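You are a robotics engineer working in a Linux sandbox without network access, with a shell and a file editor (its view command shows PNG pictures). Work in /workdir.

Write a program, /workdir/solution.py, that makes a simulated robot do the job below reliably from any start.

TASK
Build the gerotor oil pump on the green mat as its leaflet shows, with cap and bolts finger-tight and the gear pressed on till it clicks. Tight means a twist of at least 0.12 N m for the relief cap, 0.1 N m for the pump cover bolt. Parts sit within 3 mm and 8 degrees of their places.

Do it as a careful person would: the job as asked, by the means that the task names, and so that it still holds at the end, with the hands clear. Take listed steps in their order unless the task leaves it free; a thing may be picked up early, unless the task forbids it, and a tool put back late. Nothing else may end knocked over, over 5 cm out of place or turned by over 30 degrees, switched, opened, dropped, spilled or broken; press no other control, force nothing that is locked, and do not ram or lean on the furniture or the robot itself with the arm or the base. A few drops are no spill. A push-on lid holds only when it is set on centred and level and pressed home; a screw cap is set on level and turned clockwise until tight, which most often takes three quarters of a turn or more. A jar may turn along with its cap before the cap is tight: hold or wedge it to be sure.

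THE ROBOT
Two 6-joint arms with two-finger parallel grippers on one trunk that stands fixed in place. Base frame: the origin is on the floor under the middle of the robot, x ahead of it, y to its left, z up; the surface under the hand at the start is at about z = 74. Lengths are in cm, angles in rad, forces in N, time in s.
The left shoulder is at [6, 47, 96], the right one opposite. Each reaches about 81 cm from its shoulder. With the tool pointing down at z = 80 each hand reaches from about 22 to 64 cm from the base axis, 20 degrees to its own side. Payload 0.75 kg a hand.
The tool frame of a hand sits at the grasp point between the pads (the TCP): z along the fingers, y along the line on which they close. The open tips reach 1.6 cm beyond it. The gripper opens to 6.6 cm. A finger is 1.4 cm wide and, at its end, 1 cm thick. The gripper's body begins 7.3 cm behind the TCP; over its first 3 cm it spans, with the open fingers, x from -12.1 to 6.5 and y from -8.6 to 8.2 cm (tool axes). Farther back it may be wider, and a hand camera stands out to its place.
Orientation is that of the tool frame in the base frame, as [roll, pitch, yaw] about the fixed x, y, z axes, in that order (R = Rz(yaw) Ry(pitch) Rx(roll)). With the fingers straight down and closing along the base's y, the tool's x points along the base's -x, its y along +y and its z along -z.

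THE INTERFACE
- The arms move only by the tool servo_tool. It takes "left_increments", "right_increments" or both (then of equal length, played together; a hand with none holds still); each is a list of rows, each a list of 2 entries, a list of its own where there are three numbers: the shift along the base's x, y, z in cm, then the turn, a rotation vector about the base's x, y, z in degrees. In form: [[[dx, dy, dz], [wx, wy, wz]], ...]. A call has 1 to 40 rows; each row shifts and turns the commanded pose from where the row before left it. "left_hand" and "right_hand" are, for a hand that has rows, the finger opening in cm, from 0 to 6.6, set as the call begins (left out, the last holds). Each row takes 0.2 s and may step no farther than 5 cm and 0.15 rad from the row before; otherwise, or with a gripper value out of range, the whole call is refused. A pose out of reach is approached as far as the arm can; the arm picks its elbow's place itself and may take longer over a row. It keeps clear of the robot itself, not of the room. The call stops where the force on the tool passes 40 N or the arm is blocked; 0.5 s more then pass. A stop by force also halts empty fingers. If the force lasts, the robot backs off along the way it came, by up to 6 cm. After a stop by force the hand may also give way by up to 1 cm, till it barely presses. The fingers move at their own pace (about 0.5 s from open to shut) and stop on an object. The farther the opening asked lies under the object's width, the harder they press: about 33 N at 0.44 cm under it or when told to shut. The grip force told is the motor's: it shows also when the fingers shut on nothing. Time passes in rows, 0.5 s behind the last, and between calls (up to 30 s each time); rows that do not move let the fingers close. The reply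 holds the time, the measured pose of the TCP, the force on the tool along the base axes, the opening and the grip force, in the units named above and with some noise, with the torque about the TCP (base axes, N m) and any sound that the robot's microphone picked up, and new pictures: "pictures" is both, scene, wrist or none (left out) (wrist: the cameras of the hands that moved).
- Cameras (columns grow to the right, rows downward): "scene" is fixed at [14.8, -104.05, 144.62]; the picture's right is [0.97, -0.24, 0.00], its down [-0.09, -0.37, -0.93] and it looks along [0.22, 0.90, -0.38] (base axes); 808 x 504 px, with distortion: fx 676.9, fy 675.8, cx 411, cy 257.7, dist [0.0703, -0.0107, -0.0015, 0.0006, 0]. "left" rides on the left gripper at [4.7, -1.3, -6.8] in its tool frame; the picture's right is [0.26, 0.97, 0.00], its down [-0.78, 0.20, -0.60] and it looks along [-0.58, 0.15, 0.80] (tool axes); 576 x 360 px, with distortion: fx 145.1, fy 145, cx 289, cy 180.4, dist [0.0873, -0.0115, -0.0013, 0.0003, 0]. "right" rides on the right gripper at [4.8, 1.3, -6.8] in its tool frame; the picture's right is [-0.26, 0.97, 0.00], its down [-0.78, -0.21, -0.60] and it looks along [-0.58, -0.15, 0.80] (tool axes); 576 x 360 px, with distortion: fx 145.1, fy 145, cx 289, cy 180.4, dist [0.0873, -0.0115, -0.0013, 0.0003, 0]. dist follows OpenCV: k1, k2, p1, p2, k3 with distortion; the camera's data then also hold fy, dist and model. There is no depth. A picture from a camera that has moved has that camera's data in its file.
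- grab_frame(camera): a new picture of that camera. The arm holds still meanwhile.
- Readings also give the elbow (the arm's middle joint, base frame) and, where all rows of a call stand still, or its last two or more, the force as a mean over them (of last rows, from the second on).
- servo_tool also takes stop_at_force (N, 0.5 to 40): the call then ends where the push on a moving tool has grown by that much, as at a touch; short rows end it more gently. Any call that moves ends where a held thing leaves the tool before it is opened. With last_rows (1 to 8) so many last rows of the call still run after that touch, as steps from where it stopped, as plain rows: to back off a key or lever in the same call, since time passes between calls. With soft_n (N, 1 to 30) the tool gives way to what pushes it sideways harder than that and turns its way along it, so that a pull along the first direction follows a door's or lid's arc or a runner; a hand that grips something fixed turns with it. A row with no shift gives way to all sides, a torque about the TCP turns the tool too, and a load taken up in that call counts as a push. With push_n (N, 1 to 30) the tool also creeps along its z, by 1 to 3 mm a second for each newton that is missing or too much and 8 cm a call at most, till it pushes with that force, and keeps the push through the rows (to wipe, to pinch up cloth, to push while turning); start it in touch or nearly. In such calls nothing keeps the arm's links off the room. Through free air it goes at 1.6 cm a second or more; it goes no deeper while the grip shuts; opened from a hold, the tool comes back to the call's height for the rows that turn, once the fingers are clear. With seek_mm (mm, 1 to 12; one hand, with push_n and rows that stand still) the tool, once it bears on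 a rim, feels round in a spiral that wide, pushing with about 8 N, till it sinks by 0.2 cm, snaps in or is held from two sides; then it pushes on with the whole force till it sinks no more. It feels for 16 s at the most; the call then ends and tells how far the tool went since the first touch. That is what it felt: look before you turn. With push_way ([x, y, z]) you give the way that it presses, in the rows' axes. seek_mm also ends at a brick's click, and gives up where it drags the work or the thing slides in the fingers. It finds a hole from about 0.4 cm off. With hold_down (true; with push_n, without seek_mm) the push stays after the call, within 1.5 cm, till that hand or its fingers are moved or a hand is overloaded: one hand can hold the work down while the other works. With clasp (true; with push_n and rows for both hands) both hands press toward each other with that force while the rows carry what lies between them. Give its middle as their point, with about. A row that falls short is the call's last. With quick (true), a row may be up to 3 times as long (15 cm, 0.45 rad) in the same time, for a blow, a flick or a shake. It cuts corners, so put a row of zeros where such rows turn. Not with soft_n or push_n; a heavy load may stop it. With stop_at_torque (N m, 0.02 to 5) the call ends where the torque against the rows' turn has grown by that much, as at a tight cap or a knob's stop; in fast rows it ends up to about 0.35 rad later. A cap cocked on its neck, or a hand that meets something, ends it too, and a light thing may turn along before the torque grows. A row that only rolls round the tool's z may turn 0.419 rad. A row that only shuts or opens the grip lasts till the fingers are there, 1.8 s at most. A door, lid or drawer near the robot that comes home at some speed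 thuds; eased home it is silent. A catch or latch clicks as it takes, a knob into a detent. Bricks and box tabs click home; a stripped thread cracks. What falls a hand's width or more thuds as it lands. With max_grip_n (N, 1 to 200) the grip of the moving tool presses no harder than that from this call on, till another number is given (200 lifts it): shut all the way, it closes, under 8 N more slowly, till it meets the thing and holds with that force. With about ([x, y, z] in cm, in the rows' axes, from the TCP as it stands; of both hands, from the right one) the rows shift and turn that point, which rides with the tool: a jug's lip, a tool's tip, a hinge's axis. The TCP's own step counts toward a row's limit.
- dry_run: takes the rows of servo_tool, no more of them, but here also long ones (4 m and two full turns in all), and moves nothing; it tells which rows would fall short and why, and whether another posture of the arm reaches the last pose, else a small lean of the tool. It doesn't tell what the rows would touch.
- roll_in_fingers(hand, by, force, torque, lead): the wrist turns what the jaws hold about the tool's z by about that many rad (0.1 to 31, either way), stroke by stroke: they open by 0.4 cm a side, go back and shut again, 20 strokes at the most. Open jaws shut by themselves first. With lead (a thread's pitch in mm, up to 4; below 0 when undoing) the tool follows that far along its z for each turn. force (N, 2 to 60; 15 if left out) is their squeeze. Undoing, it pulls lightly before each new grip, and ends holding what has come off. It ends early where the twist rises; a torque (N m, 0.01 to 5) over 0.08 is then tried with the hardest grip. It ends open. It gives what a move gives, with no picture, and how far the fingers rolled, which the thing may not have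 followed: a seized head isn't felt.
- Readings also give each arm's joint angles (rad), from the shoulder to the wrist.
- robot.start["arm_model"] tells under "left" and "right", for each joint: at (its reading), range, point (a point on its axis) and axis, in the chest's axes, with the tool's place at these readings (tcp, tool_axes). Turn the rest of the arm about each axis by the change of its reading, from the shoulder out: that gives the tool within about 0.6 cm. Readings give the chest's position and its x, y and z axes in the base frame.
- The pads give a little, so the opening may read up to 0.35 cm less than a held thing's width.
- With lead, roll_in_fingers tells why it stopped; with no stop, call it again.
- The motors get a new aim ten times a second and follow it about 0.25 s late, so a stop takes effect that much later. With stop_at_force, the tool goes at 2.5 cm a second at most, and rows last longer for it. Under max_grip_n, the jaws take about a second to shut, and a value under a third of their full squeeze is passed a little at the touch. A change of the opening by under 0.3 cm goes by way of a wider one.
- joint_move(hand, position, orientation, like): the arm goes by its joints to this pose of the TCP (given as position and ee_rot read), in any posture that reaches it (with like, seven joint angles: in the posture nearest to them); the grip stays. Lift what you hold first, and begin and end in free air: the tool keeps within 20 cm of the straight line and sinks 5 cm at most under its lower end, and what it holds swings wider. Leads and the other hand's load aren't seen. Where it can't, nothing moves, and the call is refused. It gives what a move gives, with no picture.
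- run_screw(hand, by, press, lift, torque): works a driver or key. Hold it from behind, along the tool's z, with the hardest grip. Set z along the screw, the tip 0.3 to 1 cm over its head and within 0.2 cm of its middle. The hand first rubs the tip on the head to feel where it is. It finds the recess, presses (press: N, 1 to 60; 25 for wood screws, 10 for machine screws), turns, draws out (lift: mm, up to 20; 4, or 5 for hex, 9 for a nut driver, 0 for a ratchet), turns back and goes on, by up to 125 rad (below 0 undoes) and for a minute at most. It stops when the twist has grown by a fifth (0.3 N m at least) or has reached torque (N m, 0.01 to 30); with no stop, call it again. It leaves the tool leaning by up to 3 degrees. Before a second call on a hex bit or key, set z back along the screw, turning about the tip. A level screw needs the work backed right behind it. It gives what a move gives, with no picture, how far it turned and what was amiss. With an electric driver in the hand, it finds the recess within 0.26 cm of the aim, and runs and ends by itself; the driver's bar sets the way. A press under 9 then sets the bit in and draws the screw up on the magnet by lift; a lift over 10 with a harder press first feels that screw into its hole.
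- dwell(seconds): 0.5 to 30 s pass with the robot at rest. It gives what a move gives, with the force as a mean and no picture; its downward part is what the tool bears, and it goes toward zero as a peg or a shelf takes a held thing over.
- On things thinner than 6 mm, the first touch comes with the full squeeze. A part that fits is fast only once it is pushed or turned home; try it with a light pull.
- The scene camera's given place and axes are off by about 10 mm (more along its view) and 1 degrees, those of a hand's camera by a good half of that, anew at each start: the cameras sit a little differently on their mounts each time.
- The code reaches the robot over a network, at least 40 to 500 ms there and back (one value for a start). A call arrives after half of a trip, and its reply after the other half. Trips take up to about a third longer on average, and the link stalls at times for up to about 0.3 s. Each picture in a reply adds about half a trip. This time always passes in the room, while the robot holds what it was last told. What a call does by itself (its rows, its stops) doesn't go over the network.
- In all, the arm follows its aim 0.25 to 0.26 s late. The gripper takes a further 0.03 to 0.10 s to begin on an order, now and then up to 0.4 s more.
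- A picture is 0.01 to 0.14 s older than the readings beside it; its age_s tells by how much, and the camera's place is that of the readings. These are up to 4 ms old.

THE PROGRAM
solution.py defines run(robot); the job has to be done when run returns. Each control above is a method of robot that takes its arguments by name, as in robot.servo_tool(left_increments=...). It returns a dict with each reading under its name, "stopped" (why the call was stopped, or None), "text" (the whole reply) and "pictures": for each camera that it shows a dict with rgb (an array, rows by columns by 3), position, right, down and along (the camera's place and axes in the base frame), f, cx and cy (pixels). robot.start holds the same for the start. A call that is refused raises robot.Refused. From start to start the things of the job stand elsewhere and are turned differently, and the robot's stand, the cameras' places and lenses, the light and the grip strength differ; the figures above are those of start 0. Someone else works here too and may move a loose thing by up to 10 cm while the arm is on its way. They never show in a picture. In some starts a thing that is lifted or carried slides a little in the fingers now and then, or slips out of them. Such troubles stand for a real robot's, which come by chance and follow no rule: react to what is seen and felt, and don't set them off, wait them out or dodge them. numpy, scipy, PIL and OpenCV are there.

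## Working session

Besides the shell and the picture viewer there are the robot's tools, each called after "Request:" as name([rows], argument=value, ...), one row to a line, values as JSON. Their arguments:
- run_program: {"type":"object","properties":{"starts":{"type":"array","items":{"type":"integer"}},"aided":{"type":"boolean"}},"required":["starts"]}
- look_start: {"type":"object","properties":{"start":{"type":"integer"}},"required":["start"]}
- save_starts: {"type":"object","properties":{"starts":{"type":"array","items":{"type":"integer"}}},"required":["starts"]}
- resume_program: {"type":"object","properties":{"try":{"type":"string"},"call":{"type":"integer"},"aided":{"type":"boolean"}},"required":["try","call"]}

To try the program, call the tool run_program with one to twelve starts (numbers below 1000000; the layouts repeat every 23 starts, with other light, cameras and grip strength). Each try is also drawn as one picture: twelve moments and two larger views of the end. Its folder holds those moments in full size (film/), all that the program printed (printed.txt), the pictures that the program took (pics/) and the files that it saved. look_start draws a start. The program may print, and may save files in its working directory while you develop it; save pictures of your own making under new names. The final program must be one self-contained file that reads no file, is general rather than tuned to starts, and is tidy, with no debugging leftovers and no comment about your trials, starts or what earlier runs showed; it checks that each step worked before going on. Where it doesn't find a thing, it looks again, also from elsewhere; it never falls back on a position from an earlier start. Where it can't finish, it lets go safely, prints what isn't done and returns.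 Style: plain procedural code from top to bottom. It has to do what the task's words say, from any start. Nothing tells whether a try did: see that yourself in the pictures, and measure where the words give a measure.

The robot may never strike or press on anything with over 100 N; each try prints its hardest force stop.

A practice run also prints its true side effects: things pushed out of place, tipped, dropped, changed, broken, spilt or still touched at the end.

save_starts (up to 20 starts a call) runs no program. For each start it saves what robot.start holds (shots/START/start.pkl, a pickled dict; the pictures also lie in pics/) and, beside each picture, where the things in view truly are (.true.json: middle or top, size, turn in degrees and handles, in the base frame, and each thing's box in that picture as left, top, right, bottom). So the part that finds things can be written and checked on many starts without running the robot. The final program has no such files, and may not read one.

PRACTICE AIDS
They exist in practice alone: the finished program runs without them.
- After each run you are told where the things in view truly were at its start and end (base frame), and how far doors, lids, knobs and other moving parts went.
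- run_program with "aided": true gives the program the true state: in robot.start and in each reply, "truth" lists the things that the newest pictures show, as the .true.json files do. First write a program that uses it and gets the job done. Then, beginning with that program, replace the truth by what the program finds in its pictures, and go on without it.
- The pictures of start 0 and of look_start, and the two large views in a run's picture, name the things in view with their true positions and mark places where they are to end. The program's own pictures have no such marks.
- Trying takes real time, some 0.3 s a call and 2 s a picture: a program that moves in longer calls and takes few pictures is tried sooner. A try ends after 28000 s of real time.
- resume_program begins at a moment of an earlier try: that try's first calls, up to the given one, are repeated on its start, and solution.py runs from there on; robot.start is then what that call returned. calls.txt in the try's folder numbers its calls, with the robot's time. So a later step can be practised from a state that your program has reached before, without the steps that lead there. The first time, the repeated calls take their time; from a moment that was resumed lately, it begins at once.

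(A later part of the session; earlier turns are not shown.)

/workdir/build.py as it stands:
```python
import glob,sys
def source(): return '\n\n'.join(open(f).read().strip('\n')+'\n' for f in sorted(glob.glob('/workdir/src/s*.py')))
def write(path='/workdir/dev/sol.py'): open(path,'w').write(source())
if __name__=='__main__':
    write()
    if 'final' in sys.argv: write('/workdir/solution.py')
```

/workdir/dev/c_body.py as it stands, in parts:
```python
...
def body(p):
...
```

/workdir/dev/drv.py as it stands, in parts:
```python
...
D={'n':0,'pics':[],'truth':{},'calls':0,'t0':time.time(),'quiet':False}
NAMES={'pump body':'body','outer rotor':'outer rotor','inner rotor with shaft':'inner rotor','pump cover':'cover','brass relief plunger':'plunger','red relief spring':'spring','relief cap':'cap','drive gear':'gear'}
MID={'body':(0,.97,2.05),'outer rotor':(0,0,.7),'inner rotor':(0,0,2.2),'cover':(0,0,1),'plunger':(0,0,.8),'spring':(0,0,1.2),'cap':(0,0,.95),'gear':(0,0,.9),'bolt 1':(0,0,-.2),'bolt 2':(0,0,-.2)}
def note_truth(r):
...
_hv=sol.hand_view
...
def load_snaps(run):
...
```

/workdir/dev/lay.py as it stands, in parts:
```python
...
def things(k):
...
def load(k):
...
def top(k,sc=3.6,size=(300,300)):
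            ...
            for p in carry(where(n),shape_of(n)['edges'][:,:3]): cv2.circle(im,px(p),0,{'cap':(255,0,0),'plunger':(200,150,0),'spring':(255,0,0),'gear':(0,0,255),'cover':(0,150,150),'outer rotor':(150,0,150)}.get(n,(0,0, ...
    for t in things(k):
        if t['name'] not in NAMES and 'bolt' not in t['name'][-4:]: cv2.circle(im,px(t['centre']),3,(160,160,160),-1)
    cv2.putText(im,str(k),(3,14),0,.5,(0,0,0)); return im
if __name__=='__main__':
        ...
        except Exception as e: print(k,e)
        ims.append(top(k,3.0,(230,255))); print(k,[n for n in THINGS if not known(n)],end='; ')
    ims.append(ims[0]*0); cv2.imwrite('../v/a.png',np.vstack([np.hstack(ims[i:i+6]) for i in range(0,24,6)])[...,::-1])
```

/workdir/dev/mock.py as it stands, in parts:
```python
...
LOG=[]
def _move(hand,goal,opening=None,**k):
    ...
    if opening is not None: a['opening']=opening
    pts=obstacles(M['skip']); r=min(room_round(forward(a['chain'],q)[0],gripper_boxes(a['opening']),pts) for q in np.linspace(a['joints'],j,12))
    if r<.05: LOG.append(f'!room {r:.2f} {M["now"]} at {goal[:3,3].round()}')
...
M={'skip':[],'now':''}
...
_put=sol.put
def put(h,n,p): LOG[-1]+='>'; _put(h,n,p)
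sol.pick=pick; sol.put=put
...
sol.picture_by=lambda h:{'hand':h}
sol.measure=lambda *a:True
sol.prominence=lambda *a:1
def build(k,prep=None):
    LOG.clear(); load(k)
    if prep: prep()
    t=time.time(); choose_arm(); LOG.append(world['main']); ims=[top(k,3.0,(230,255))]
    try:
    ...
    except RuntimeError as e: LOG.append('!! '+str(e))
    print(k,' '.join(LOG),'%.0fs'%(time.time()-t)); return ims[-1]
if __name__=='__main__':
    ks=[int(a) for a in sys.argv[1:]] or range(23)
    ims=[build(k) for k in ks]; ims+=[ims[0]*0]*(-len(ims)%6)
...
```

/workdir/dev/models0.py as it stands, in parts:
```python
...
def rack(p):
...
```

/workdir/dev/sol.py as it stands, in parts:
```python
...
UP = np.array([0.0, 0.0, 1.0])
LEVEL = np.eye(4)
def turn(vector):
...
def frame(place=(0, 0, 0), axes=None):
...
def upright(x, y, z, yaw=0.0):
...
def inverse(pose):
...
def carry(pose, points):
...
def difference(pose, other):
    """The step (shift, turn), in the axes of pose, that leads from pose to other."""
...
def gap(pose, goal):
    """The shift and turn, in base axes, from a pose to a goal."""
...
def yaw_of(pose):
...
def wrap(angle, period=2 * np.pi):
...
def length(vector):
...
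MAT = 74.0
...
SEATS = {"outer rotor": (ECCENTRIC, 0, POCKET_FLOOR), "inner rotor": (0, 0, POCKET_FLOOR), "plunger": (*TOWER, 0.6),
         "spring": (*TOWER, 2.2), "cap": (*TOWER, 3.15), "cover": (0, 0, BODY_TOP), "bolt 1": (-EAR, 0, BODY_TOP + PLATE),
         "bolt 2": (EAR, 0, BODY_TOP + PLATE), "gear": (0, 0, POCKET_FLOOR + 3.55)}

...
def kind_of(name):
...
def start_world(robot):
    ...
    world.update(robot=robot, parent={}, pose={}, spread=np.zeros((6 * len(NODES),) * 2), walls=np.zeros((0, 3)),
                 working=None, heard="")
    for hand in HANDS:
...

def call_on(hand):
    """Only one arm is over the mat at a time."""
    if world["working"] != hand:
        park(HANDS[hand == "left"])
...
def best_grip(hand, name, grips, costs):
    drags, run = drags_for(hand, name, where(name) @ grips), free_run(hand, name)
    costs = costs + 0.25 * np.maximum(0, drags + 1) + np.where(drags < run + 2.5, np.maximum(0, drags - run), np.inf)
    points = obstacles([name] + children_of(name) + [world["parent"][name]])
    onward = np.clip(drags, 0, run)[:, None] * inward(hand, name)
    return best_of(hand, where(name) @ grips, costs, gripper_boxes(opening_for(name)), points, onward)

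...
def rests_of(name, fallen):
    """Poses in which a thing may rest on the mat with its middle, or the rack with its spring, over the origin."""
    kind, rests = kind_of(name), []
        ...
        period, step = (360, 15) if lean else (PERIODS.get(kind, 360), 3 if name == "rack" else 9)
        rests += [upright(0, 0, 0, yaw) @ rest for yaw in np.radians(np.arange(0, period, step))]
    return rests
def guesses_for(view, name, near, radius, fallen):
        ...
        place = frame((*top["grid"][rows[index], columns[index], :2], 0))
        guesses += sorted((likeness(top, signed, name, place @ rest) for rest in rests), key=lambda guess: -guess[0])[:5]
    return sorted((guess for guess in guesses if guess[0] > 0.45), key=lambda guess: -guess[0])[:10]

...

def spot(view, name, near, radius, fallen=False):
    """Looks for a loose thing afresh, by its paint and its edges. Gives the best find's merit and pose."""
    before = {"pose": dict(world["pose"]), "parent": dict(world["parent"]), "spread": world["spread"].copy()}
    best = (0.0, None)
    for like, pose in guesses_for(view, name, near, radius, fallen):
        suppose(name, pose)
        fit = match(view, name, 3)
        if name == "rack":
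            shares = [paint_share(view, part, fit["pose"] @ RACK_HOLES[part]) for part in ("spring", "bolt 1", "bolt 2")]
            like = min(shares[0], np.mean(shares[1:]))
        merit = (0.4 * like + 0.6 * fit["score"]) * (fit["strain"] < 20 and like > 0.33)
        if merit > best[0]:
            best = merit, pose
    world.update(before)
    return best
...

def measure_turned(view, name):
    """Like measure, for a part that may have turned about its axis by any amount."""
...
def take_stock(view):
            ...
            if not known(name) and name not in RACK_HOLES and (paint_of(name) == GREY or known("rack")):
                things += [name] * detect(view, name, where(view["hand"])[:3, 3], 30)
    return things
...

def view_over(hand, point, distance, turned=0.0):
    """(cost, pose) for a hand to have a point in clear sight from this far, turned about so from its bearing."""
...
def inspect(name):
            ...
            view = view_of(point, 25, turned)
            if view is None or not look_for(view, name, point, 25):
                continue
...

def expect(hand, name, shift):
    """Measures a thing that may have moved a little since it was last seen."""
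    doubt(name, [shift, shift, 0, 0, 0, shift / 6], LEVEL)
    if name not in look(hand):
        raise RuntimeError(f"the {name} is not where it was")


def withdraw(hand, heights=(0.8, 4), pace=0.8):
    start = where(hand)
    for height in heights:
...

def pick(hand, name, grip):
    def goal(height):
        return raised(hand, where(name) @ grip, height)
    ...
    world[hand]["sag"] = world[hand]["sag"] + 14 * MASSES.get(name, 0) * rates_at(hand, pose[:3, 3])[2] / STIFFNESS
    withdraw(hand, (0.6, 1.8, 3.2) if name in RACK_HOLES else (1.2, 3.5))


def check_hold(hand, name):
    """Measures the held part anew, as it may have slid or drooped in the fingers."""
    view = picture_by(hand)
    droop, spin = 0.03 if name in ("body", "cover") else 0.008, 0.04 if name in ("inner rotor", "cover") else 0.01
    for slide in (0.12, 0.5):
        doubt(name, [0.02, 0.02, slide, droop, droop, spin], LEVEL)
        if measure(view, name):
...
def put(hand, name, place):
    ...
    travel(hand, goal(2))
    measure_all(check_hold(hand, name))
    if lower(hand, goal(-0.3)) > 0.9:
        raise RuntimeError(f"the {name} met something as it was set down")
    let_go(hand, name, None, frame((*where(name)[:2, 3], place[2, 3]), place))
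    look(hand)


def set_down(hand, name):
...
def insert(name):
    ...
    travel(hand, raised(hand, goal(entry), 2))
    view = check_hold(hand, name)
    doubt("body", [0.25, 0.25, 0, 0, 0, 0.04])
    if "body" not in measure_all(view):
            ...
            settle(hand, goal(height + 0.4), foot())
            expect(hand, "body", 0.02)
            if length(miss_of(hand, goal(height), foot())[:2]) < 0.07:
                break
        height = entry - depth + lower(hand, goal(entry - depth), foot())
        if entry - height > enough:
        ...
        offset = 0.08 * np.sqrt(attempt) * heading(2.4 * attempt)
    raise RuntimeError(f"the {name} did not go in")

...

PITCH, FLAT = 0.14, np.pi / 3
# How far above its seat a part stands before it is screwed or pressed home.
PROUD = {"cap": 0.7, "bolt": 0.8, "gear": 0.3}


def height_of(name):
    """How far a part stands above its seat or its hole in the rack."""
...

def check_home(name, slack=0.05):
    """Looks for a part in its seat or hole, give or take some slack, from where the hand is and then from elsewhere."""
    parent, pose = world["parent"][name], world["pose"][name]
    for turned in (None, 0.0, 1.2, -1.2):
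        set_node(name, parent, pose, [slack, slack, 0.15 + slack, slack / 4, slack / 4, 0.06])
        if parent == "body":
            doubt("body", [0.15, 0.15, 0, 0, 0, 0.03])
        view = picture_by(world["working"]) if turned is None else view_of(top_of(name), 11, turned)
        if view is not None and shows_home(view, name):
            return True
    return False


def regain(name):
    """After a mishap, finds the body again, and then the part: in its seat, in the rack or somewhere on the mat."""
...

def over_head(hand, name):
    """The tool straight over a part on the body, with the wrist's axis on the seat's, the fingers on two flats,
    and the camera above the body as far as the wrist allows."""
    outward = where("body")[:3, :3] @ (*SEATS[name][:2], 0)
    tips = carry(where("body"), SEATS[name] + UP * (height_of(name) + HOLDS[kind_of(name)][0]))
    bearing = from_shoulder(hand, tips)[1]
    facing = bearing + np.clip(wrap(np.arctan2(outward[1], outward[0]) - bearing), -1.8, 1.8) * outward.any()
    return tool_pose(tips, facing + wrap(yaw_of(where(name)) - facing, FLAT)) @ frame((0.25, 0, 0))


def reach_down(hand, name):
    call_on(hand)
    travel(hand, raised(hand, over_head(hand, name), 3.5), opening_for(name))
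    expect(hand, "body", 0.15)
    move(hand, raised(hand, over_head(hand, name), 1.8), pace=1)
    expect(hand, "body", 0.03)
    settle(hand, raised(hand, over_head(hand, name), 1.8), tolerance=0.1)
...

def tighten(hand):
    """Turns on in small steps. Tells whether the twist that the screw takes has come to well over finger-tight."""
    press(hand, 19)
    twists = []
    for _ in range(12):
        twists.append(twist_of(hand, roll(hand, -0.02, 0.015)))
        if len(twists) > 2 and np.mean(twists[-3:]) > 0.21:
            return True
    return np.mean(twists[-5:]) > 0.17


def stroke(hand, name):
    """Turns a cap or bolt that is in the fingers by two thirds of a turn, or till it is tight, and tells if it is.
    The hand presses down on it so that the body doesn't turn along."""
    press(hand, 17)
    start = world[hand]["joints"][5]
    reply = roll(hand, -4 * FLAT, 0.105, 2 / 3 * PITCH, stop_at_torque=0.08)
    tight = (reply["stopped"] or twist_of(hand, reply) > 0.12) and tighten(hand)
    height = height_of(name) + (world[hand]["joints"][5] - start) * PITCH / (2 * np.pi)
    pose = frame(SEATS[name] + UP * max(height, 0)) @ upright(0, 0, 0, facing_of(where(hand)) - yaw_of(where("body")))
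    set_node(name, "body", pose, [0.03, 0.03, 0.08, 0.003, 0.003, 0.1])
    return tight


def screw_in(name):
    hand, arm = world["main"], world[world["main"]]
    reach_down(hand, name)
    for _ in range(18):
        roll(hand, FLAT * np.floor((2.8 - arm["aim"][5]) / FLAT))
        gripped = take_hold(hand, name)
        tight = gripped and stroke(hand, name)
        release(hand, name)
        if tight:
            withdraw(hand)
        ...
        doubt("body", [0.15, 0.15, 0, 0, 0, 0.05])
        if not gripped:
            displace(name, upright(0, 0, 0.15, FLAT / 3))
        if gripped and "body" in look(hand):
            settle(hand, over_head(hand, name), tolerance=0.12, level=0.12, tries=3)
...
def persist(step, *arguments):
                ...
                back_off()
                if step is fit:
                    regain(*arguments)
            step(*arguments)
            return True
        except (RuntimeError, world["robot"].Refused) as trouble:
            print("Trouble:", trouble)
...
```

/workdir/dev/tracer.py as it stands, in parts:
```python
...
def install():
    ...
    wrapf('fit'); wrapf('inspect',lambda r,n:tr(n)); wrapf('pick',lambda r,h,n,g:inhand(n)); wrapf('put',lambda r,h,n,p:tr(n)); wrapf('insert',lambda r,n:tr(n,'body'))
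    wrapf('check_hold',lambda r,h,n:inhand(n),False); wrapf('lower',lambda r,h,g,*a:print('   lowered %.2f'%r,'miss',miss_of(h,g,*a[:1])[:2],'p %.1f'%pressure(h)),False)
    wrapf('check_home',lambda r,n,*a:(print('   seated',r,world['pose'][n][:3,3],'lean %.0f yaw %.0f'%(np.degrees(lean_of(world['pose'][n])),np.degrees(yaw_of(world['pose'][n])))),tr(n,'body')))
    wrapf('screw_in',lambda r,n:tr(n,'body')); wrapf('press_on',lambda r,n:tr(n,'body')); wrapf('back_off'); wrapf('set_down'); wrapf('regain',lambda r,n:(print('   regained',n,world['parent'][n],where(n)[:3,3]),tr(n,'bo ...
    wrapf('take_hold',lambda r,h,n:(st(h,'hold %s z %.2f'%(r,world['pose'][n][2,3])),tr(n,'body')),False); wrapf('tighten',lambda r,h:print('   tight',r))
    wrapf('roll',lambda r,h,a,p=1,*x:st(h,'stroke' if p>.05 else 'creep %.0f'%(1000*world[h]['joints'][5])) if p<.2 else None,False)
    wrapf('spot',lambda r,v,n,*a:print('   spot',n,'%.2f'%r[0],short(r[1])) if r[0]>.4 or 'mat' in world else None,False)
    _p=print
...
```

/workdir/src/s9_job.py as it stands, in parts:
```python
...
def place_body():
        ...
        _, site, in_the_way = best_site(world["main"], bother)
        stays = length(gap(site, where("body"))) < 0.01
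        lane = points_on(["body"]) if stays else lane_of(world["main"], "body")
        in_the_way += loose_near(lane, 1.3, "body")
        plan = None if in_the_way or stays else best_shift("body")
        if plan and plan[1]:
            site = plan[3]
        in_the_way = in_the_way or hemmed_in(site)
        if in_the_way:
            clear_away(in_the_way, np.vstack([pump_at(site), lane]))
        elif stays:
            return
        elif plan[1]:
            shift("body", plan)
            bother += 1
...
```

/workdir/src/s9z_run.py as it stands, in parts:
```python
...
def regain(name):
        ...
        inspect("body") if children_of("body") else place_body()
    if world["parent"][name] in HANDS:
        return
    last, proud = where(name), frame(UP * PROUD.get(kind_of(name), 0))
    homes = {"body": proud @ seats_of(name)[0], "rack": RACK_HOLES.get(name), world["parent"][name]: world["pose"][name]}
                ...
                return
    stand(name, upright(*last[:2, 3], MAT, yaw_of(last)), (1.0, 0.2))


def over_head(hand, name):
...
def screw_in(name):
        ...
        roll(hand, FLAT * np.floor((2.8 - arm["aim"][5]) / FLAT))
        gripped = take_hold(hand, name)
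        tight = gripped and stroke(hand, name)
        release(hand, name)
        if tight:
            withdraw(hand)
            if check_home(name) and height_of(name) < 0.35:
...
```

```bash
cd /workdir; cat dev/t_chk.py dev/t_hold.py; sed -n 80,120p dev/drv.py; cd dev; python3 t_chk.py 022 | head -40
```

```text
import glob,re,sys,collections
R=collections.defaultdict(list)
for f in sorted(sum([glob.glob(f'/workdir/runs/{r}_start*/out.txt') for r in sys.argv[1:]],[])):
    L=open(f).read().split('\n')
    for i,l in enumerate(L):
        m=re.match(r'   in hand (\D+?(?: \d)?) \[',l)
        if m and L[i-1].startswith('  pic') and L[i-2].startswith(('# insert','# put','   lowered')):
            s=re.findall(m[1]+r':(\S+?)/(\d+)/(\d+)',L[i-1]); e=re.search(r'est-true \[(.*?)\]',L[i+1])
            if s: R[m[1].rstrip(' 12')].append('>'.join(f'{a[0][1:]}' for a in s)+('/'+s[0][1]))
for k,v in R.items(): print(k,' '.join(v))
from lay import *
load(0)
for d in sorted(glob.glob('/workdir/runs/02[23]_start*')):
    M=pickle.load(open(d+'/moves.pkl','rb')); rows=[]
    for a,b,c in zip(M,M[1:],M[2:]):
        for h in HANDS:
            if c[2].get(h+'_hand')==0 and len(b[2])==0:
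                z=[forward(world[h]['chain'],m[3][h][1])[0][:3,3] for m in (a,b,c)]
                rows.append(np.r_[z[1][2]-z[0][2],z[2]-z[1],c[3][h][5]])
    R=np.array(rows); print(d[-12:],len(R),'dz last step down: n',(R[:,0]<-.05).sum(),'dz on closing',np.percentile(R[R[:,0]<-.05,3],[10,50,90]),'others',np.percentile(R[R[:,0]>=-.05,3],[10,50,90]),'lateral',np.percentile(np.hypot(R[:,1],R[:,2]),[50,90]),'flange/miss',((R[:,4]>1.48)&(R[:,4]<1.7)).sum(),(R[:,4]<.5).sum())
    seen={}
    for f in sorted(glob.glob(f'/workdir/shots/{start%23}/pics/*.true.json')):
        d=json.load(open(f)); d=d if isinstance(d,list) else d.get('things',d)
        for t in d: seen[(t['name'],tuple(t['centre']))]=t
    s=[.3,.3,.02,.002,.002,.05]
    for t in seen.values():
        if t['name'] in NAMES: n=NAMES[t['name']]; set_node(n,None,true_pose(n,t),s)
    i=where('inner rotor')[:3,3]
    for k,t in enumerate(sorted([t for t in seen.values() if t['name']=='pump cover bolt'],key=lambda t:length(i-t['centre']))): set_node(f'bolt {k+1}',None,true_pose('bolt 1',t),s)
    set_node('rack',None,upright(i[0],i[1],74,yaw_of(where('spring'))),s)
    for n,h in RACK_HOLES.items(): set_node(n,'rack',h,[.08,.08,.03,.003,.003,.05])
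    outline_mat(carry(where('rack'),[(x,y,0) for x in (-6.5,35.5) for y in (-6,33)]*2))
def start_no():
    import os; return int(os.getcwd().split('start')[-1].split('_')[0])
def resume(robot,run,call):
    import glob
    S=pickle.load(open(glob.glob(f'/workdir/runs/*{run}/snap.pkl')[-1],'rb')); s=[s for s in S if s['call']<=call][-1]
    world.clear(); world.update(s['after'],robot=robot); D['calls']=call; sol.take_readings(robot.start); D['last']=robot.start
cap .75/90 .66/90 .66/83 .70/80 .66/81 .67/64 .65/77 .68/71 .76/68 .64/75 .62/86 .69/72 .70/66 .58/80 .54/76 .82/79 .66/75 .73/67 .61/66
body .61/277 .56/245 .60/308 .62/394 .68/275 .61/259 .60/285 .72/357 .63/402 .61/398 .61/402 .62/401 .63/404 .61/403 .60/392 .63/393 .32>.40/390 .62/405 .63/399 .64/405 .31>.40/392 .61/403 .63/397 .34>.41/386 .61/320 .18>.19/281 .67/288 .65/353 .18>.36/363
cover .62/268 .62/238 .63/208 .68/213 .60/255 .42>.40/235 .68/219 .71/218 .67/245 .75/252 .61/246 .43>.45/221 .58/276 .57/276 .64/252 .55/254 .53/234 .66/233 .50/248 .57/228 .62/249
outer rotor .59/218 .49/238 .54/224 .60/218 .70/209 .68/221 .70/226 .59/231 .68/191 .55/240 .54/231 .60/221 .62/252 .52/228 .63/227 .70/242 .65/219 .60/214 .64/221 .56/236 .65/226 .59/227
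inner rotor .57/91 .60/115 .58/109 .76/103 .67/140 .60/106 .54/88 .69/94 .62/146 .54/126 .68/94 .64/110
plunger .40>.41/17 .60/19 .77/22 .69/18 .75/26 .67/18 .64/22 .29>.62/20 .55/26 .62/23 .61/27 .42>.75/17 .68/18 .45/19 .75/22 .69/23 .48/22 .65/22
spring .71/31 .62/25 .50/32 .50/32 .54/26 .69/24 .54/22 .60/26 .63/20 .63/22 .64/25 .55/21 .59/21
bolt .55/27 .67/31 .49/37 .48/39 .56/27 .63/30 .62/34 .68/30 .61/29 .64/28 .60/36 .62/29 .42>.61/33 .54/32 .56/25 .54/24 .58/59 .61/59 .59/34 .57/41 .58/34 .62/29 .56/31
gear .74/218 .61/219 .28>.48/220 .62/194 .58/223 .66/206 .58/206 .48/190 .57/189 .59/219 .62/226 .58/201 .45/221 .55/211 .59/209 .62/214 .28>.37/223 .61/203 .33>.57/230 .62/218
```

```bash
cd /workdir; cp -r src old/src_023; python3 - <<'EOF'
import re
def sub(f,a,b):
    s=open('src/'+f).read(); assert s.count(a)==1,(f,a[:50],s.count(a)); open('src/'+f,'w').write(s.replace(a,b))
def func(f,name,new):
    s=open('src/'+f).read(); m=re.search(r'^def '+name+r'\(.*?(?=^\S|\Z)',s[s.index('def '+name+'('):][:0]+s,re.S|re.M)
    i=s.index('def '+name+'('); j=re.search(r'\n\n\n(?=\S)|\Z',s[i:]).start()+i
    open('src/'+f,'w').write(s[:i]+new.strip('\n')+s[j:]+('\n' if j==len(s) else ''))
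open('dev/ed.py','w').write('''import re
def sub(f,a,b):
    f='/workdir/src/'+f; s=open(f).read(); assert s.count(a)==1,(f,a[:50],s.count(a)); open(f,'w').write(s.replace(a,b))
def func(f,name,new):
    f='/workdir/src/'+f; s=open(f).read(); i=s.index('def '+name+'('); j=re.search(r'\\n\\n\\n(?=\\S)|\\Z',s[i:]).start()+i
    new=new.strip('\\n')
    open(f,'w').write(s[:i]+new+s[j:]+('\\n' if j==len(s) else '') if new else s[:i]+s[j:].lstrip('\\n'))
''')
sub('s3_parts.py','''"bolt 1": (-EAR, 0, BODY_TOP + PLATE),
         "bolt 2": (EAR, 0, BODY_TOP + PLATE),''','''"bolt 1": (-EAR, 0, 3.48),
         "bolt 2": (EAR, 0, 3.48),''')
sub('s5_world.py','working=None, heard="")','working=None, heard="", astray=set(), failed=[])')
# ---- finding
func('s8_find.py','spot','''
def spot(view, name, near, radius, fallen=False):
    """Looks for a loose thing afresh, by its paint and its edges. Gives (merit, pose) for all finds, the best first."""
    before, finds = {"pose": dict(world["pose"]), "parent": dict(world["parent"]), "spread": world["spread"].copy()}, []
    for like, pose in guesses_for(view, name, near, radius, fallen):
        suppose(name, pose)
        fit = match(view, name, 3)
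        if name == "rack":
            shares = [paint_share(view, part, fit["pose"] @ RACK_HOLES[part]) for part in ("spring", "bolt 1", "bolt 2")]
            like = min(shares[0], np.mean(shares[1:]))
        finds += [(0.4 * like + 0.6 * fit["score"], pose)] * bool(fit["strain"] < 20 and like > 0.33)
    world.update(before)
    return sorted((find for find in finds if find[0] > 0.62), key=lambda find: -find[0])
''')
func('s8_find.py','detect','''
def adopt(view, name, finds):
    """Believes the first of the finds in a picture, and tells whether there is one."""
    for _, pose in finds[:1]:
        suppose(name, pose)
        measure(view, name, 3)
        measure(view, name, 3)
    return bool(finds)
''')
func('s8_find.py','measure_turned','''
def measure_among(view, name, steps, handicaps=0):
    """Like measure, for a part that may have made any one of these steps in its own frame."""
    scores = []
    for step in steps:
        displace(name, step)
        scores.append(match(view, name)["score"])
        displace(name, inverse(step))
    step = steps[np.argmax(np.subtract(scores, handicaps))]
    displace(name, step)
    if measure(view, name):
        return True
    displace(name, inverse(step))
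    return False


def measure_turned(view, name):
    """Like measure, for a part that may have turned about its axis by any amount."""
    period = np.radians(PERIODS[kind_of(name)])
    count = int(period * shape_of(name)["bounds"][1, 0] / 0.5) + 1
    doubt(name, [0, 0, 0, 0, 0, 0.1])
    return measure_among(view, name, [upright(0, 0, 0, yaw) for yaw in wrap(np.arange(count) * period / count, period)])
''')
sub('s8_find.py','''detect(view, name, where(view["hand"])[:3, 3], 30)''','''adopt(view, name, spot(view, name, where(view["hand"])[:3, 3], 30))''')
sub('s8_find.py','''        guesses += sorted((likeness(top, signed, name, place @ rest) for rest in rests), key=lambda guess: -guess[0])[:5]
    return sorted((guess for guess in guesses if guess[0] > 0.45), key=lambda guess: -guess[0])[:10]''','''        for way in rests:
            guesses += sorted((likeness(top, signed, name, place @ rest) for rest in way), key=lambda guess: -guess[0])[:5]
    return sorted((guess for guess in guesses if guess[0] > 0.45), key=lambda guess: -guess[0])[:5 + 5 * len(rests)]''')
sub('s8_find.py','''        rests += [upright(0, 0, 0, yaw) @ rest for yaw in np.radians(np.arange(0, period, step))]''','''        rests.append([upright(0, 0, 0, yaw) @ rest for yaw in np.radians(np.arange(0, period, step))])''')
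sub('s8_find.py','''"""Poses in which a thing may rest on the mat with its middle, or the rack with its spring, over the origin."""''','''"""For each way in which a thing may rest on the mat, poses with its middle, or the rack's spring, over the origin."""''')
func('s8_find.py','view_over','''
def sights_from(eyes, point):
    """The directions from a point to any number of eyes."""
    rays = np.reshape(eyes, (-1, 3)) - point
    return rays / np.linalg.norm(rays, axis=1, keepdims=True)


def eye_of(view):
    return (where(view["hand"]) @ inverse(view["back"]))[:3, 3]


def view_over(hand, point, distance, eyes):
    """(cost, pose) for a hand to have a point in clear sight from this far, from another side than earlier eyes."""
    turns = np.array([0, -0.4, 0.4, -0.8, 0.8, -1.3, 1.3, -1.8, 1.8])
    sight = frame(TIP - (4.75 - 0.26 * distance, 0, 0.97 * distance - 6.75))
    tools = np.array([tool_pose(point, facing, tilt) @ sight for facing in from_shoulder(hand, point)[1] + turns for tilt in TILTS])
    alike = sights_from((tools @ world[hand]["mount"])[:, :3, 3], point) @ sights_from(eyes, point).T
    costs = np.repeat(0.5 * np.abs(turns), len(TILTS)) + 6 * ramp(alike, 0.85, 1).sum(1)
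    cost, index = best_of(hand, tools, costs, gripper_boxes(WIDE) + (-0.7, 0.7), obstacles())
    return cost, None if index is None else tools[index]
''')
func('s8_find.py','view_of','''
def view_of(point, distance, eyes=None):
    """A picture of a point, by the main hand unless that is free and the other gets there much better; or None.
    The camera's place is added to the earlier eyes."""
    main, eyes = world["main"], [] if eyes is None else eyes
    views = [(*view_over(hand, point, distance, eyes), hand) for hand in ([main] if children_of(main) else HANDS)]
    _, pose, hand = min(views, key=lambda view: view[0] + 2.5 * (view[2] != world["working"]))
    if pose is None:
        return None
    call_on(hand)
    travel(hand, pose, None if children_of(hand) else WIDE)
    eyes.append((where(hand) @ world[hand]["mount"])[:3, 3])
    return picture_by(hand)
''')
func('s8_find.py','eye_of','')
func('s8_find.py','look_for','')
func('s8_find.py','inspect','''
def look_for(name, point, distance, eyes):
    """A picture of a point from this far, and the finds of a loose part round about it."""
    view = view_of(point, distance, eyes)
    if view is None:
        return None, []
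    for other in THINGS:
        if other not in [name] + children_of(name):
            measure(view, other)
    return view, spot(view, name, point, max(12, distance), True)


def rests_alike(name, pose, other, within):
    middle, cosine = shape_of(name)["bulk"].mean(0), pose[:3, 2] @ other[:3, 2]
    reversible = name in ("plunger", "spring", "cap")
    return length(carry(pose, middle) - carry(other, middle)) < within and (abs(cosine) if reversible else cosine) > 0.85


def confirm(name, expected):
    """Tells whether close looks show a loose part in an expected pose, or else alike in two pictures from different sides."""
    eyes, earlier = [], []
    for distance in (12, 14, 17, 14):
        view, finds = look_for(name, top_of(name), distance, eyes)
        agreed = [(merit + other_merit, pose) for merit, pose in finds for other_merit, other in earlier
                  if rests_alike(name, pose, other, 0.8)]
        agreed += [find for find in finds for pose in expected if rests_alike(name, find[1], pose, 1.5)]
        if adopt(view, name, sorted(agreed, key=lambda find: -find[0])):
            return True
        earlier += finds
        if not adopt(view, name, finds) and not earlier and len(eyes) > 1:
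            break
    return False


def inspect(name):
    """Takes a close look at a loose part. If it isn't there, looks round about and then over the whole mat."""
    mat, half = world["mat"]
    sweep = [carry(mat, (x * half[0], y * half[1], 0)) for x, y in ((0.5, 0.5), (0.5, -0.5), (-0.5, -0.5), (-0.5, 0.5))]
    points, eyes = [np.r_[where(name)[:2, 3], MAT]] * 3 + sweep, []
    found = confirm(name, [where(name)] * (name not in world["astray"]))
    while not found:
        world["astray"].add(name)
        if not points:
            raise RuntimeError(f"the {name} was not found")
        view, finds = look_for(name, points.pop(0), 25, eyes if len(points) >= len(sweep) else None)
        found = adopt(view, name, finds) and confirm(name, [])
    world["astray"].discard(name)
''')
# ---- grips
sub('s7_plan.py','''    drags, run = drags_for(hand, name, where(name) @ grips), free_run(hand, name)
    costs = costs + 0.25 * np.maximum(0, drags + 1) + np.where(drags < run + 2.5, np.maximum(0, drags - run), np.inf)
''','''    """The cost and the index of the best grip on a part. Grips like those that have failed count as worse."""
    tools = where(name) @ grips
    drags, run = drags_for(hand, name, tools), free_run(hand, name)
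    costs = costs + 0.25 * np.maximum(0, drags + 1) + np.where(drags < run + 2.5, np.maximum(0, drags - run), np.inf)
    for failed in world["failed"]:
        costs = costs + 1.0 * (np.linalg.norm((tools - failed) * (1, 1, 1, 0.2), axis=(1, 2)) < 0.7)
''')
sub('s7_plan.py','return best_of(hand, where(name) @ grips, costs, gripper_boxes(opening_for(name)), points, onward)','return best_of(hand, tools, costs, gripper_boxes(opening_for(name)), points, onward)')
# ---- handling
func('s9_job.py','expect','''
def expect(hand, name, shift):
    """Measures a thing that may have moved a little since it was last seen. Gives all the things that are seen."""
    doubt(name, [shift, shift, 0, 0, 0, shift / 6], LEVEL)
    seen = look(hand)
    if name not in seen:
        raise RuntimeError(f"the {name} is not where it was")
    return seen
''')
func('s9_job.py','check_hold','')
sub('s9_job.py','''def pick(hand, name, grip):
''','''def check_hold(view, name):
    """Measures a held part anew, as it may have slid, swung or spun between the fingertips. Tells whether it is seen."""
    tool, turns = where(view["hand"]), name in ("body", "cover", "inner rotor")
    droop = 0.03 if name in ("body", "cover") else 0.008
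    doubt(name, [0.02, 0.02, 0.12, droop, droop, 0.04 if turns else 0.01], LEVEL)
    if match(view, name)["score"] > 0.52 and measure(view, name):
        return True
    doubt(name, [0.15, 0.02, 0.2, 0.01, 0.06, 0.01], tool)
    slips = np.array([(slide, swing, spin) for slide in np.arange(0, 3.6 if name == "inner rotor" else 1.1, 0.5)
                      for swing in (0, -0.22, 0.22) for spin in (0, -0.12, 0.12)[:1 + 2 * turns]])
    pose, down = frame(-TIP) @ world["pose"][name], -tool[2, :3]
    steps = [inverse(pose) @ frame(slide * down, turn(spin * down) @ turn((0, swing, 0))) @ pose for slide, swing, spin in slips]
    return measure_among(view, name, steps, (slips != 0) @ (0.03, 0.08, 0.02))


def pick(hand, name, grip):
''')
sub('s9_job.py','''    call_on(hand)
    travel(hand, goal(tall + 2.5), opening_for(name))
''','''    world["astray"].add(name)
    world["failed"].append(goal(0))
    call_on(hand)
    travel(hand, goal(tall + 2.5), opening_for(name))
''')
sub('s9_job.py','''    withdraw(hand, (0.6, 1.8, 3.2) if name in RACK_HOLES else (1.2, 3.5))
''','''    withdraw(hand, (0.6, 1.8, 3.2) if name in RACK_HOLES else (1.2, 3.5))
    world["failed"].pop()
    check_hold(picture_by(hand), name)
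''')
sub('s9_job.py','''    measure_all(check_hold(hand, name))
''','''    view = picture_by(hand)
    check_hold(view, name)
    measure_all(view)
''')
sub('s9_job.py','''place[2, 3]), place))
    look(hand)
''','''place[2, 3]), place))
    if name in look(hand) and can_stand(name):
        world["astray"].discard(name)
''')
sub('s9_job.py','''    view = check_hold(hand, name)
    doubt("body", [0.25''','''    view = picture_by(hand)
    held = check_hold(view, name)
    doubt("body", [0.25''')
sub('s9_job.py','''            expect(hand, "body", 0.02)
            if length(miss_of(hand, goal(height), foot())[:2]) < 0.07:
                break
''','''            held |= name in expect(hand, "body", 0.02)
            if length(miss_of(hand, goal(height), foot())[:2]) < 0.07:
                break
        if not held:
            break
''')
sub('s9_job.py','''        check_hold(hand, name)
        doubt("body", [0.1''','''        held = check_hold(picture_by(hand), name)
        doubt("body", [0.1''')
sub('s9_job.py','''    raise RuntimeError(f"the {name} did not go in")''','''    if not held:
        withdraw(hand)
        set_down(hand, name)
    raise RuntimeError(f"the {name} did not go in" if held else f"the {name} was not seen to sit well in the fingers")''')
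# ---- steps
sub('s9z_run.py','PITCH, FLAT = 0.14,','PITCH, FLAT = 0.125,')
sub('s9z_run.py','"bolt": 0.8, "gear": 0.3}','"bolt": 0.72, "gear": 0.3}')
func('s9z_run.py','height_of','''
def home_of(name):
    return np.array(SEATS[name] if world["parent"][name] == "body" else RACK_HOLES[name][:3, 3])


def height_of(name):
    """How far a part stands above its seat or its hole in the rack."""
    return world["pose"][name][2, 3] - home_of(name)[2]


def stand_home(name, height, yaw, spin):
    """Takes a part to stand upright in its seat or hole, turned by about this yaw and no higher than it can."""
    proud = PROUD.get(kind_of(name), 0) * (world["parent"][name] == "body")
    pose = upright(*home_of(name) + UP * np.clip(height, 0, 1.1 * proud), yaw)
    set_node(name, world["parent"][name], pose, [0.03, 0.03, 0.03 + 0.08 * proud, 0.003, 0.003, spin])
''')
func('s9z_run.py','check_home','''
def check_home(name, slack=0.05):
    """Looks for a part in its seat or hole, give or take some slack, from where the hand is and then from elsewhere."""
    parent, pose, eyes = world["parent"][name], world["pose"][name], []
    for attempt in range(4):
        set_node(name, parent, pose, [slack, slack, 0.15 + slack, slack / 4, slack / 4, 0.06])
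        if parent == "body":
            doubt("body", [0.15, 0.15, 0, 0, 0, 0.03])
        view = view_of(top_of(name), 11, eyes) if attempt else picture_by(world["working"])
        if view is not None and shows_home(view, name):
            stand_home(name, height_of(name), yaw_of(world["pose"][name]), 0.02)
            return True
    return False
''')
func('s9z_run.py','over_head','''
def over_head(hand, name):
    """The tool straight over a part on the body, with the wrist's axis on the seat's, the fingers on two flats,
    and the camera above the body, or one of its ears, as far as the wrist allows."""
    x, y, z = SEATS[name]
    tips = carry(where("body"), (x, y, z + height_of(name) + HOLDS[kind_of(name)][0]))
    bearing = from_shoulder(hand, tips)[1]
    outward = wrap(yaw_of(where("body")) + np.arctan2(y, x) - bearing, 2 * np.pi if x or y else np.pi)
    facing = bearing + np.clip(outward, -1.8, 1.8)
    return tool_pose(tips, facing + wrap(yaw_of(where(name)) - facing, FLAT)) @ frame((0.25, 0, 0))


def tip_height(hand):
    """How far the fingertips are above the body's foot."""
    return carry(relate("body", hand)[0], TIP)[2]
''')
func('s9z_run.py','tighten','''
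def tighten(hand):
    """Turns on in small steps. Tells whether the twist that the screw takes comes to well over finger-tight."""
    press(hand, 14)
    twists = []
    for step in range(16):
        twists.append(twist_of(hand, roll(hand, -0.03, 0.02)))
        if step > 2 and np.mean(twists[-4:]) > 0.27:
            return True
        if step > 6 and np.mean(twists[-5:]) < 0.14:
            return False
    return np.mean(twists[-8:]) > 0.2
''')
func('s9z_run.py','stroke','''
def stroke(hand, name):
    """Turns a cap or bolt that is in the fingers by two thirds of a turn, or till it is tight, and tells if it is.
    The hand presses down on it so that the body doesn't turn along. Fingertips that rub on the body prove nothing."""
    press(hand, 11)
    start = world[hand]["joints"][5]
    reply = roll(hand, -4 * FLAT, 0.105, 2 / 3 * PITCH, stop_at_torque=0.08)
    tight = (reply["stopped"] or twist_of(hand, reply) > 0.12) and tighten(hand) and tip_height(hand) > TOWER_TOP + 0.2
    height = height_of(name) + (world[hand]["joints"][5] - start) * PITCH / (2 * np.pi)
    stand_home(name, height, facing_of(where(hand)) - yaw_of(where("body")), 0.1)
    return tight


def note_miss(hand, name):
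    """What a failed grip tells of a cap or bolt: the fingers were above its head, on its corners or on a bolt's flange."""
    tips, height, opening = tip_height(hand) - SEATS[name][2], height_of(name), world[hand]["opening"]
    if opening < 0.9:
        height = min(height, tips - shape_of(name)["bounds"][1, 2])
    elif opening < 1.75:
        height = max(height, tips - 0.15)
    stand_home(name, height, yaw_of(world["pose"][name]) + FLAT / 3, 0.15)
''')
sub('s9z_run.py','''    for _ in range(18):
        roll(hand, FLAT''','''    for _ in range(26):
        roll(hand, FLAT''')
sub('s9z_run.py','''        tight = gripped and stroke(hand, name)
''','''        tight = stroke(hand, name) if gripped else note_miss(hand, name)
''')
sub('s9z_run.py','''        if not gripped:
            displace(name, upright(0, 0, 0.15, FLAT / 3))
''','')
func('s9z_run.py','true_up','''
def skew_of(name):
    return wrap(yaw_of(world["pose"][name]), np.pi)


def true_up(name):
    """Turns the cover on the shaft till its holes stand over those of the body.
    It may turn as the fingers shut, so it is measured while they hold it."""
    hand = world["main"]
    for allowed in (0.035, 0.035, 0.05, 0.07, 0.09):
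        if abs(skew_of(name)) < allowed:
            return
        reach_down(hand, name)
        for _ in range(4 * take_hold(hand, name)):
            view = picture_by(hand)
            if not measure_turned(view, name) or name not in measure_all(view) or abs(skew_of(name)) < 0.015:
                break
            turn_joints(hand, -skew_of(name) * ROLL, free=False)
            stand_home(name, 0, yaw_of(world["pose"][name]) - skew_of(name), 0.02)
        release(hand, name)
        withdraw(hand)
        if not check_home(name):
            break
    raise RuntimeError(f"the {name} is not in line with the body")
''')
sub('s9z_run.py','''                if step is fit:
                    regain(*arguments)
''','''                if step is fit:
                    regain(*arguments)
                for name in world["astray"] & set(children_of(None)):
                    inspect(name)
''')
EOF
python3 build.py; grep -n "detect\|look_for\|measure_turned\|view_of(" dev/sol.py dev/tracer.py dev/mock.py | cut -c1-150
```

```text
dev/sol.py:1421:def measure_turned(view, name):
dev/sol.py:1529:def view_of(point, distance, eyes=None):
dev/sol.py:1547:def look_for(name, point, distance, eyes):
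dev/sol.py:1549:    view = view_of(point, distance, eyes)
dev/sol.py:1568:        view, finds = look_for(name, top_of(name), distance, eyes)
dev/sol.py:1590:        view, finds = look_for(name, points.pop(0), 25, eyes if len(points) >= len(sweep) else None)
dev/sol.py:1861:    if not measure_turned(view, name) or share < 0.3 or lean_of(world["pose"][name]) > 0.15:
dev/sol.py:1875:        view = view_of(top_of(name), 11, eyes) if attempt else picture_by(world["working"])
dev/sol.py:1885:    view = view_of(top_of("body"), 15)
dev/sol.py:2022:            if not measure_turned(view, name) or name not in measure_all(view) or abs(skew_of(name)) < 0.015:
dev/mock.py:20:    v=view_of(top_of(n),12) or view_of(top_of(n),17)
```

```bash
cd /workdir/dev; python3 - <<'EOF'
from ed import *
sub('s8_find.py','25, eyes if len(points) >= len(sweep) else None)','25, eyes)')
sub('s9z_run.py','''        gripped = take_hold(hand, name)
        tight = stroke(hand, name) if gripped else note_miss(hand, name)
''','''        gripped = take_hold(hand, name)
        tight = gripped and stroke(hand, name)
        if not gripped:
            note_miss(hand, name)
''')
sub('s9z_run.py','''    stand(name, upright(*last[:2, 3], MAT, yaw_of(last)), (1.0, 0.2))
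''','''    stand(name, upright(*last[:2, 3], MAT, yaw_of(last)), (1.0, 0.2))
    world["astray"].add(name)
''')
sub('s9z_run.py','''    if world["parent"][name] in HANDS:
        return
''','''    if world["parent"][name] in HANDS or (world["parent"][name] is None and name not in world["astray"]):
        return
''')
sub('s9_job.py','''        if plan and plan[1]:
            site = plan[3]
        in_the_way = in_the_way or hemmed_in(site)
        if in_the_way:
            clear_away(in_the_way, np.vstack([pump_at(site), lane]))
        elif stays:
            return
        elif plan[1]:
''','''        helps = plan and plan[1] and site_costs(world["main"], plan[3][None]) < max(2, present - 0.4)
        if helps:
            site = plan[3]
        elif plan and present < 12:
            stays, site = True, where("body")
        in_the_way = in_the_way or hemmed_in(site)
        if in_the_way:
            clear_away(in_the_way, np.vstack([pump_at(site), lane]))
        elif stays:
            return
        elif helps:
''')
sub('s9_job.py','''        stays = length(gap(site, where("body"))) < 0.01
''','''        stays, present = length(gap(site, where("body"))) < 0.01, site_costs(world["main"], where("body")[None])
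''')
s=open('tracer.py').read()
s=s.replace("wrapf('check_hold',lambda r,h,n:inhand(n),False)","wrapf('check_hold',lambda r,v,n:(r or print('   not seen in hand',n),inhand(n)),False)")
s=s.replace("wrapf('spot',lambda r,v,n,*a:print('   spot',n,'%.2f'%r[0],short(r[1])) if r[0]>.4 or 'mat' in world else None,False)","wrapf('spot',lambda r,v,n,*a:print('   spot',n,*['%.2f%s'%(m,short(p)) for i,(m,p) in enumerate(r) if not any(rests_alike(n,p,q,.8) for _,q in r[:i])]) if r or 'mat' in world else None,False)")
s=s.replace("wrapf('regain'","wrapf('note_miss'); wrapf('regain'")
open('tracer.py','w').write(s)
s=open('mock.py').read()
s=s.replace("sol.measure=lambda *a:True","sol.measure=lambda *a:True\nsol.check_hold=lambda *a:True")
s=s.replace("def build(k,prep=None):\n    LOG.clear(); load(k)\n","""def scatter(k):
    R=np.random.default_rng(k); u=R.random()
    rack=upright(30,8.9,74,-np.pi/4) if u<.07 else upright(50.8,12.1,74,-.75*np.pi) if u<.14 else upright(R.choice([32.5,37.5,42.5]),.1+5*R.integers(6),74,-np.pi/2)
    for n in THINGS: world['pose'].pop(n,None)
    set_node('rack',None,rack,np.full(6,.01))
    for n,h in RACK_HOLES.items(): set_node(n,'rack',h,np.full(6,.01))
    for n,(a,b,c,d) in {'body':(13,32,9,28),'outer rotor':(-3,20,7,30),'cover':(-3,20,10,30),'gear':(-3,34,-4,31),'cap':(-3,35,-5,31.6),'plunger':(-3,35,-5,31.6)}.items():
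        while 1:
            P=rack@upright(R.uniform(a,b),R.uniform(c,d),0,R.uniform(-3.2,3.2)); o=[x for x in standing() if x!='rack' and x not in RACK_HOLES]
            if clearances(n,P[None],points_on(['rack']))[0]>.8 and abs(carry(inverse(rack),P[:3,3])[1])>1.7 and (not o or clearances(n,P[None],points_on(o))[0]>2.7) and all(length(P[:2,3]-where(x)[:2,3])>5 for x in o) and min(from_shoulder(h,P[:3,3])[0] for h in HANDS)<72.5: break
        set_node(n,None,P,np.full(6,.01))
    outline_mat(carry(where('rack'),[(x,y,0) for x in (-6.5,35.5) for y in (-6,33)]*2))
def build(k,prep=None):
    LOG.clear(); load(k%23); M['R']=np.random.default_rng(k)
    if k>=1000: scatter(k)
    if k>=23:
        for h in HANDS: world[h]['error']=M['R'].normal(0,1,6)*np.radians([1.5,1,1.5,4,2,3])*.7
""")
s=s.replace("def put(h,n,p): LOG[-1]+='>'; _put(h,n,p)","def put(h,n,p): LOG[-1]+='>'; _put(h,n,p); world['pose'][n]=frame((*M['R'].normal(0,.25,2),0))@world['pose'][n]@upright(0,0,0,M['R'].normal(0,.05))")
s=s.replace("forward(a['chain'],q)[0]","forward(a['chain'],q+a['error'])[0]")
s=s.replace("ims=[top(k,3.0,(230,255))]","ims=[top(k%23,3.0,(230,255))]").replace("ims.append(top(k,3.0,(230,255)))","ims.append(top(k%23,3.0,(230,255)))")
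s=s.replace("return ims[-1]","return ims[0 if k>=1000 else -1]")
s=s.replace("    ks=[int(a) for a in sys.argv[1:]] or range(23)","    ks=[k for a in sys.argv[1:] for k in (range(*map(int,a.split(':'))) if ':' in a else [int(a)])]")
open('mock.py','w').write(s)
s=open('lay.py').read()
s=s.replace("    for t in things(k):\n        if t['name'] not in NAMES and 'bolt' not in t['name'][-4:]: cv2.circle(im,px(t['centre']),3,(160,160,160),-1)\n","")
open('lay.py','w').write(s)
EOF
cd ..; python3 build.py; cd dev; export OMP_NUM_THREADS=1 OPENBLAS_NUM_THREADS=1; time python3 mock.py 212 1000 1001; cat > t_grid.py <<'EOF'
"""replays check_hold on saved pictures"""
from drv import *
import drv,glob,collections
R=collections.defaultdict(list)
for run in sys.argv[1:]:
    S=load_snaps(run); last=None
    for i,s in enumerate(S):
        w=s['world']; held=[n for n in THINGS if w['parent'].get(n)==s['hand']]
        if not held: last=None; cnt=0; continue
        n=held[0]; cnt=cnt+1 if last==n else 0; last=n
        if cnt!=1: continue
        world.clear(); world.update(copy.deepcopy(w)); v=drv._hv(s['hand'],s['picture']); P=world['pose'][n].copy(); t=time.time()
        ok=check_hold(v,n); sc=v['log']; d=difference(P,world['pose'][n])
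        if len(sc)>2:
            note_truth(s); e=(carry(where(n),MID[n])-D['truth'][n]['centre']) if n in D['truth'] else 0
            print(run[4:],i,n,ok,sc[0].split(':')[1],sc[-1].split(':')[1],'moved',d[:3],np.degrees(d[3:]).round(),'err',e,'%.1fs'%(time.time()-t))
EOF
python3 t_grid.py $(ls ../runs | grep 022_)
```

```text
212 left out:l7> gea:l33> bod:r0> cap:l21> bod:r40> out:l7/-0.0 inn:l0/-0.0 plu:r14> plu:l14/-0.2 spr:l7/-0.1 cap:l0/-0.0 cov:l33/0.8 bol1:l0/0.0 bol2:l0/-0.0 gea:l33[0.0/12.5]> gea:l7/-0.0 7s
1000 right plu:r0> bod:r14[4.9/10.5]> out:l27> out:r14> out:r0/-0.0 inn:r46[0.8/0.0]/1.7 plu:r0/-0.0 spr:r0/-0.0 cap:l21> cap:r7/-0.0 cov:l40> cov:r14/0.2 bol1:r21/-0.4 bol2:r7/0.1 gea:l21> gea:r14/0.1 7s
1001 right gea:r0> plu:r0> bod:r33[6.8/7.0]> out:r27[0.2/7.5]> out:r0/-0.0 inn:r7/0.1 plu:r0/0.0 spr:r0/-0.0 cap:r0/0.0 cov:r7/0.2 bol1:r0/-0.0 bol2:r0/0.0 gea:r0/-0.0 4s
real	0m18.505s
user	0m17.457s
sys	0m0.905s
```

```bash
cd /workdir/dev; export OMP_NUM_THREADS=1 OPENBLAS_NUM_THREADS=1; ls ../runs/022_start107 ../runs/023_start269; python3 - <<'EOF'
from drv import *
S=load_snaps('022_start107'); print(len(S))
EOF
```

```text
../runs/022_start107:
calls.txt
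film.png
moves.pkl
out.txt
printed.txt
solution.py

../runs/023_start269:
calls.txt
film
film.png
moves.pkl
out.txt
pics
printed.txt
snap00.pkl
snap01.pkl
snap02.pkl
snap03.pkl
solution.py
0
```

```bash
cd /workdir/dev; export OMP_NUM_THREADS=1 OPENBLAS_NUM_THREADS=1; ls ../runs/*/snap*.pkl | cut -d/ -f3 | uniq | tr '\n' ' '; cat > t_grid.py <<'EOF'
"""replays check_hold on saved pictures, with a wrong belief"""
from drv import *
import drv,glob,collections
G=np.random.default_rng(1); R=collections.defaultdict(list)
for run in sys.argv[1:]:
    S=load_snaps(run); last=None
    for i,s in enumerate(S):
        w=s['world']; held=[n for n in THINGS if w['parent'].get(n)==s['hand']]
        if not held: last=None; cnt=0; continue
        n=held[0]; cnt=cnt+1 if last==n else 0; last=n
        if cnt!=1: continue
        for k in range(4):
            world.clear(); world.update(copy.deepcopy(w)); v=drv._hv(s['hand'],s['picture']); h=s['hand']
            if k:
                pose,down=frame(-TIP)@world['pose'][n],-where(h)[2,:3]; sl=G.uniform(0,3 if n=='inner rotor' else .7); sw=G.uniform(-.25,.25)*(k==3); sp=G.uniform(-.15,.15)*(n in('body','cover','inner rotor'))
                displace(n,inverse(inverse(pose)@frame(sl*down,turn(sp*down)@turn((0,sw,0)))@pose))
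            t=time.time(); ok=check_hold(v,n)
            if not k: P=world['pose'][n].copy(); R[n].append('| %s'%('' if len(v['log'])==2 else 'grid%d'%ok)); continue
            d=difference(P,world['pose'][n]); e=length(d[:3]); a=np.degrees(length(d[3:5])); R[n].append('.' if ok and e<.15 and a<3 else 'MISS' if not ok else '%.1f/%.0f'%(e,a))
for n in R: print(n,' '.join(R[n]))
EOF
time python3 t_grid.py $(ls ../runs | grep 023_)
```

```text
009_start6 010_start13 010_start21 010_start6 010_start8 011_start6 012_start6 014_start32 014_start35 014_start39 015_start75 015_start98 016_start29 017_start29 017_start6 017_start75 018_start0 018_start10 018_start14 018_start15 018_start16 018_start17 018_start18 018_start3 018_start5 018_start9 019_start7 020_start26 020_start42 020_start7 021_start6 023_start141 023_start157 023_start171 023_start269 body |  . . . | grid1 . . . |  . . . | grid1 . . .
outer rotor |  . . . |  . . . |  . . . |  . . . |  . . . |  . . . |  0.2/1 0.2/1 .
inner rotor |  . . 0.2/2 |  0.2/0 . . |  . . . | grid1 MISS MISS MISS
cover | grid0 MISS MISS MISS |  . . . |  . . . |  . . . |  . . . |  . . . | grid1 . . . |  . . .
plunger |  . . 0.1/4 |  . 0.3/4 0.5/10 |  . 0.4/0 0.2/3 |  0.2/0 0.3/0 0.3/3 |  0.6/19 0.5/18 0.7/20 |  . 0.2/1 .
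spring |  0.3/1 . 0.7/10 |  0.3/0 0.2/0 0.4/3 | grid1 . 0.4/2 0.3/5 |  . . 0.3/3
cap |  . . . |  . . . |  . . 0.2/7 |  . . 0.2/1 |  . . . |  0.2/0 . . |  . . . |  . . 0.1/5 |  . . 0.1/6
bolt 1 |  0.2/2 . 0.1/4 |  0.2/0 0.3/1 0.2/6 |  0.4/2 . . | grid1 . . .
gear |  . . 0.1/3 |  . . .
real	1m18.003s
user	1m17.255s
sys	0m0.644s
```

```bash
cd /workdir/dev; export OMP_NUM_THREADS=1 OPENBLAS_NUM_THREADS=1; (python3 mock.py 1002:1050 > /tmp/m1.txt 2>&1 &  python3 mock.py 1050:1098 > /tmp/m2.txt 2>&1; wait); cat /tmp/m1.txt /tmp/m2.txt | sed 's#/-\?0\.[01]##g' | grep -E '!|Error' | cut -c1-330; cat /tmp/m1.txt /tmp/m2.txt | wc -l
```

```text
1005 right out:r14> out:r0 cov:r0> cov:r0> cov:r0> cov:r0> cov:r0> cov:r0> !! the inner rotor could not be brought within reach 4s
1007 right cap:r21> bod:r0> out:r27> out:r0 plu:l7> !! there is no way to make room 3s
1009 left !! there is no way to make room 1s
1010 right gea:r0> !! there is no way to make room 2s
1014 right cap:r0> cap:r0> plu:r0> !! there is no way to make room 3s
1016 right gea:r0> !! there is no way to make room 1s
1025 left out:l7> !! there is no way to make room 1s
1033 left cov:l7> out:l21[0.6/12.5]> plu:l27> gea:l0> out:l0> out:l0> gea:l0> gea:l0> gea:l0> gea:l0> !! the body could not be brought within reach 6s
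1034 right !! there is no way to make room 1s
1035 right plu:r7> !! there is no way to make room 1s
1046 left cov:r7> plu:r0> !! there is no way to make room 2s
1047 right gea:r7> !! there is no way to make room 1s
1049 right cap:r7> cap:r7> cap:r7> cap:r7> cap:r7> cap:r7> cap:r7> cap:r7> cap:r7> cap:r7> !! the body could not be brought within reach 8s
1062 right !! there is no way to make room 1s
1063 left gea:l7> !! there is no way to make room 1s
1069 left !! there is no way to make room 1s
1070 left out:l7> !! there is no way to make room 1s
1071 left cov:l7> !! there is no way to make room 2s
1072 left out:l0> gea:r0> !! there is no way to make room 2s
1089 right gea:l14> out:r0 !! there is no way to make room 1s
1091 right bod:r0[0.4/2.5]> out:r40[2.3/12.5]> out:r0 !! there is no way to make room 2s
96
```

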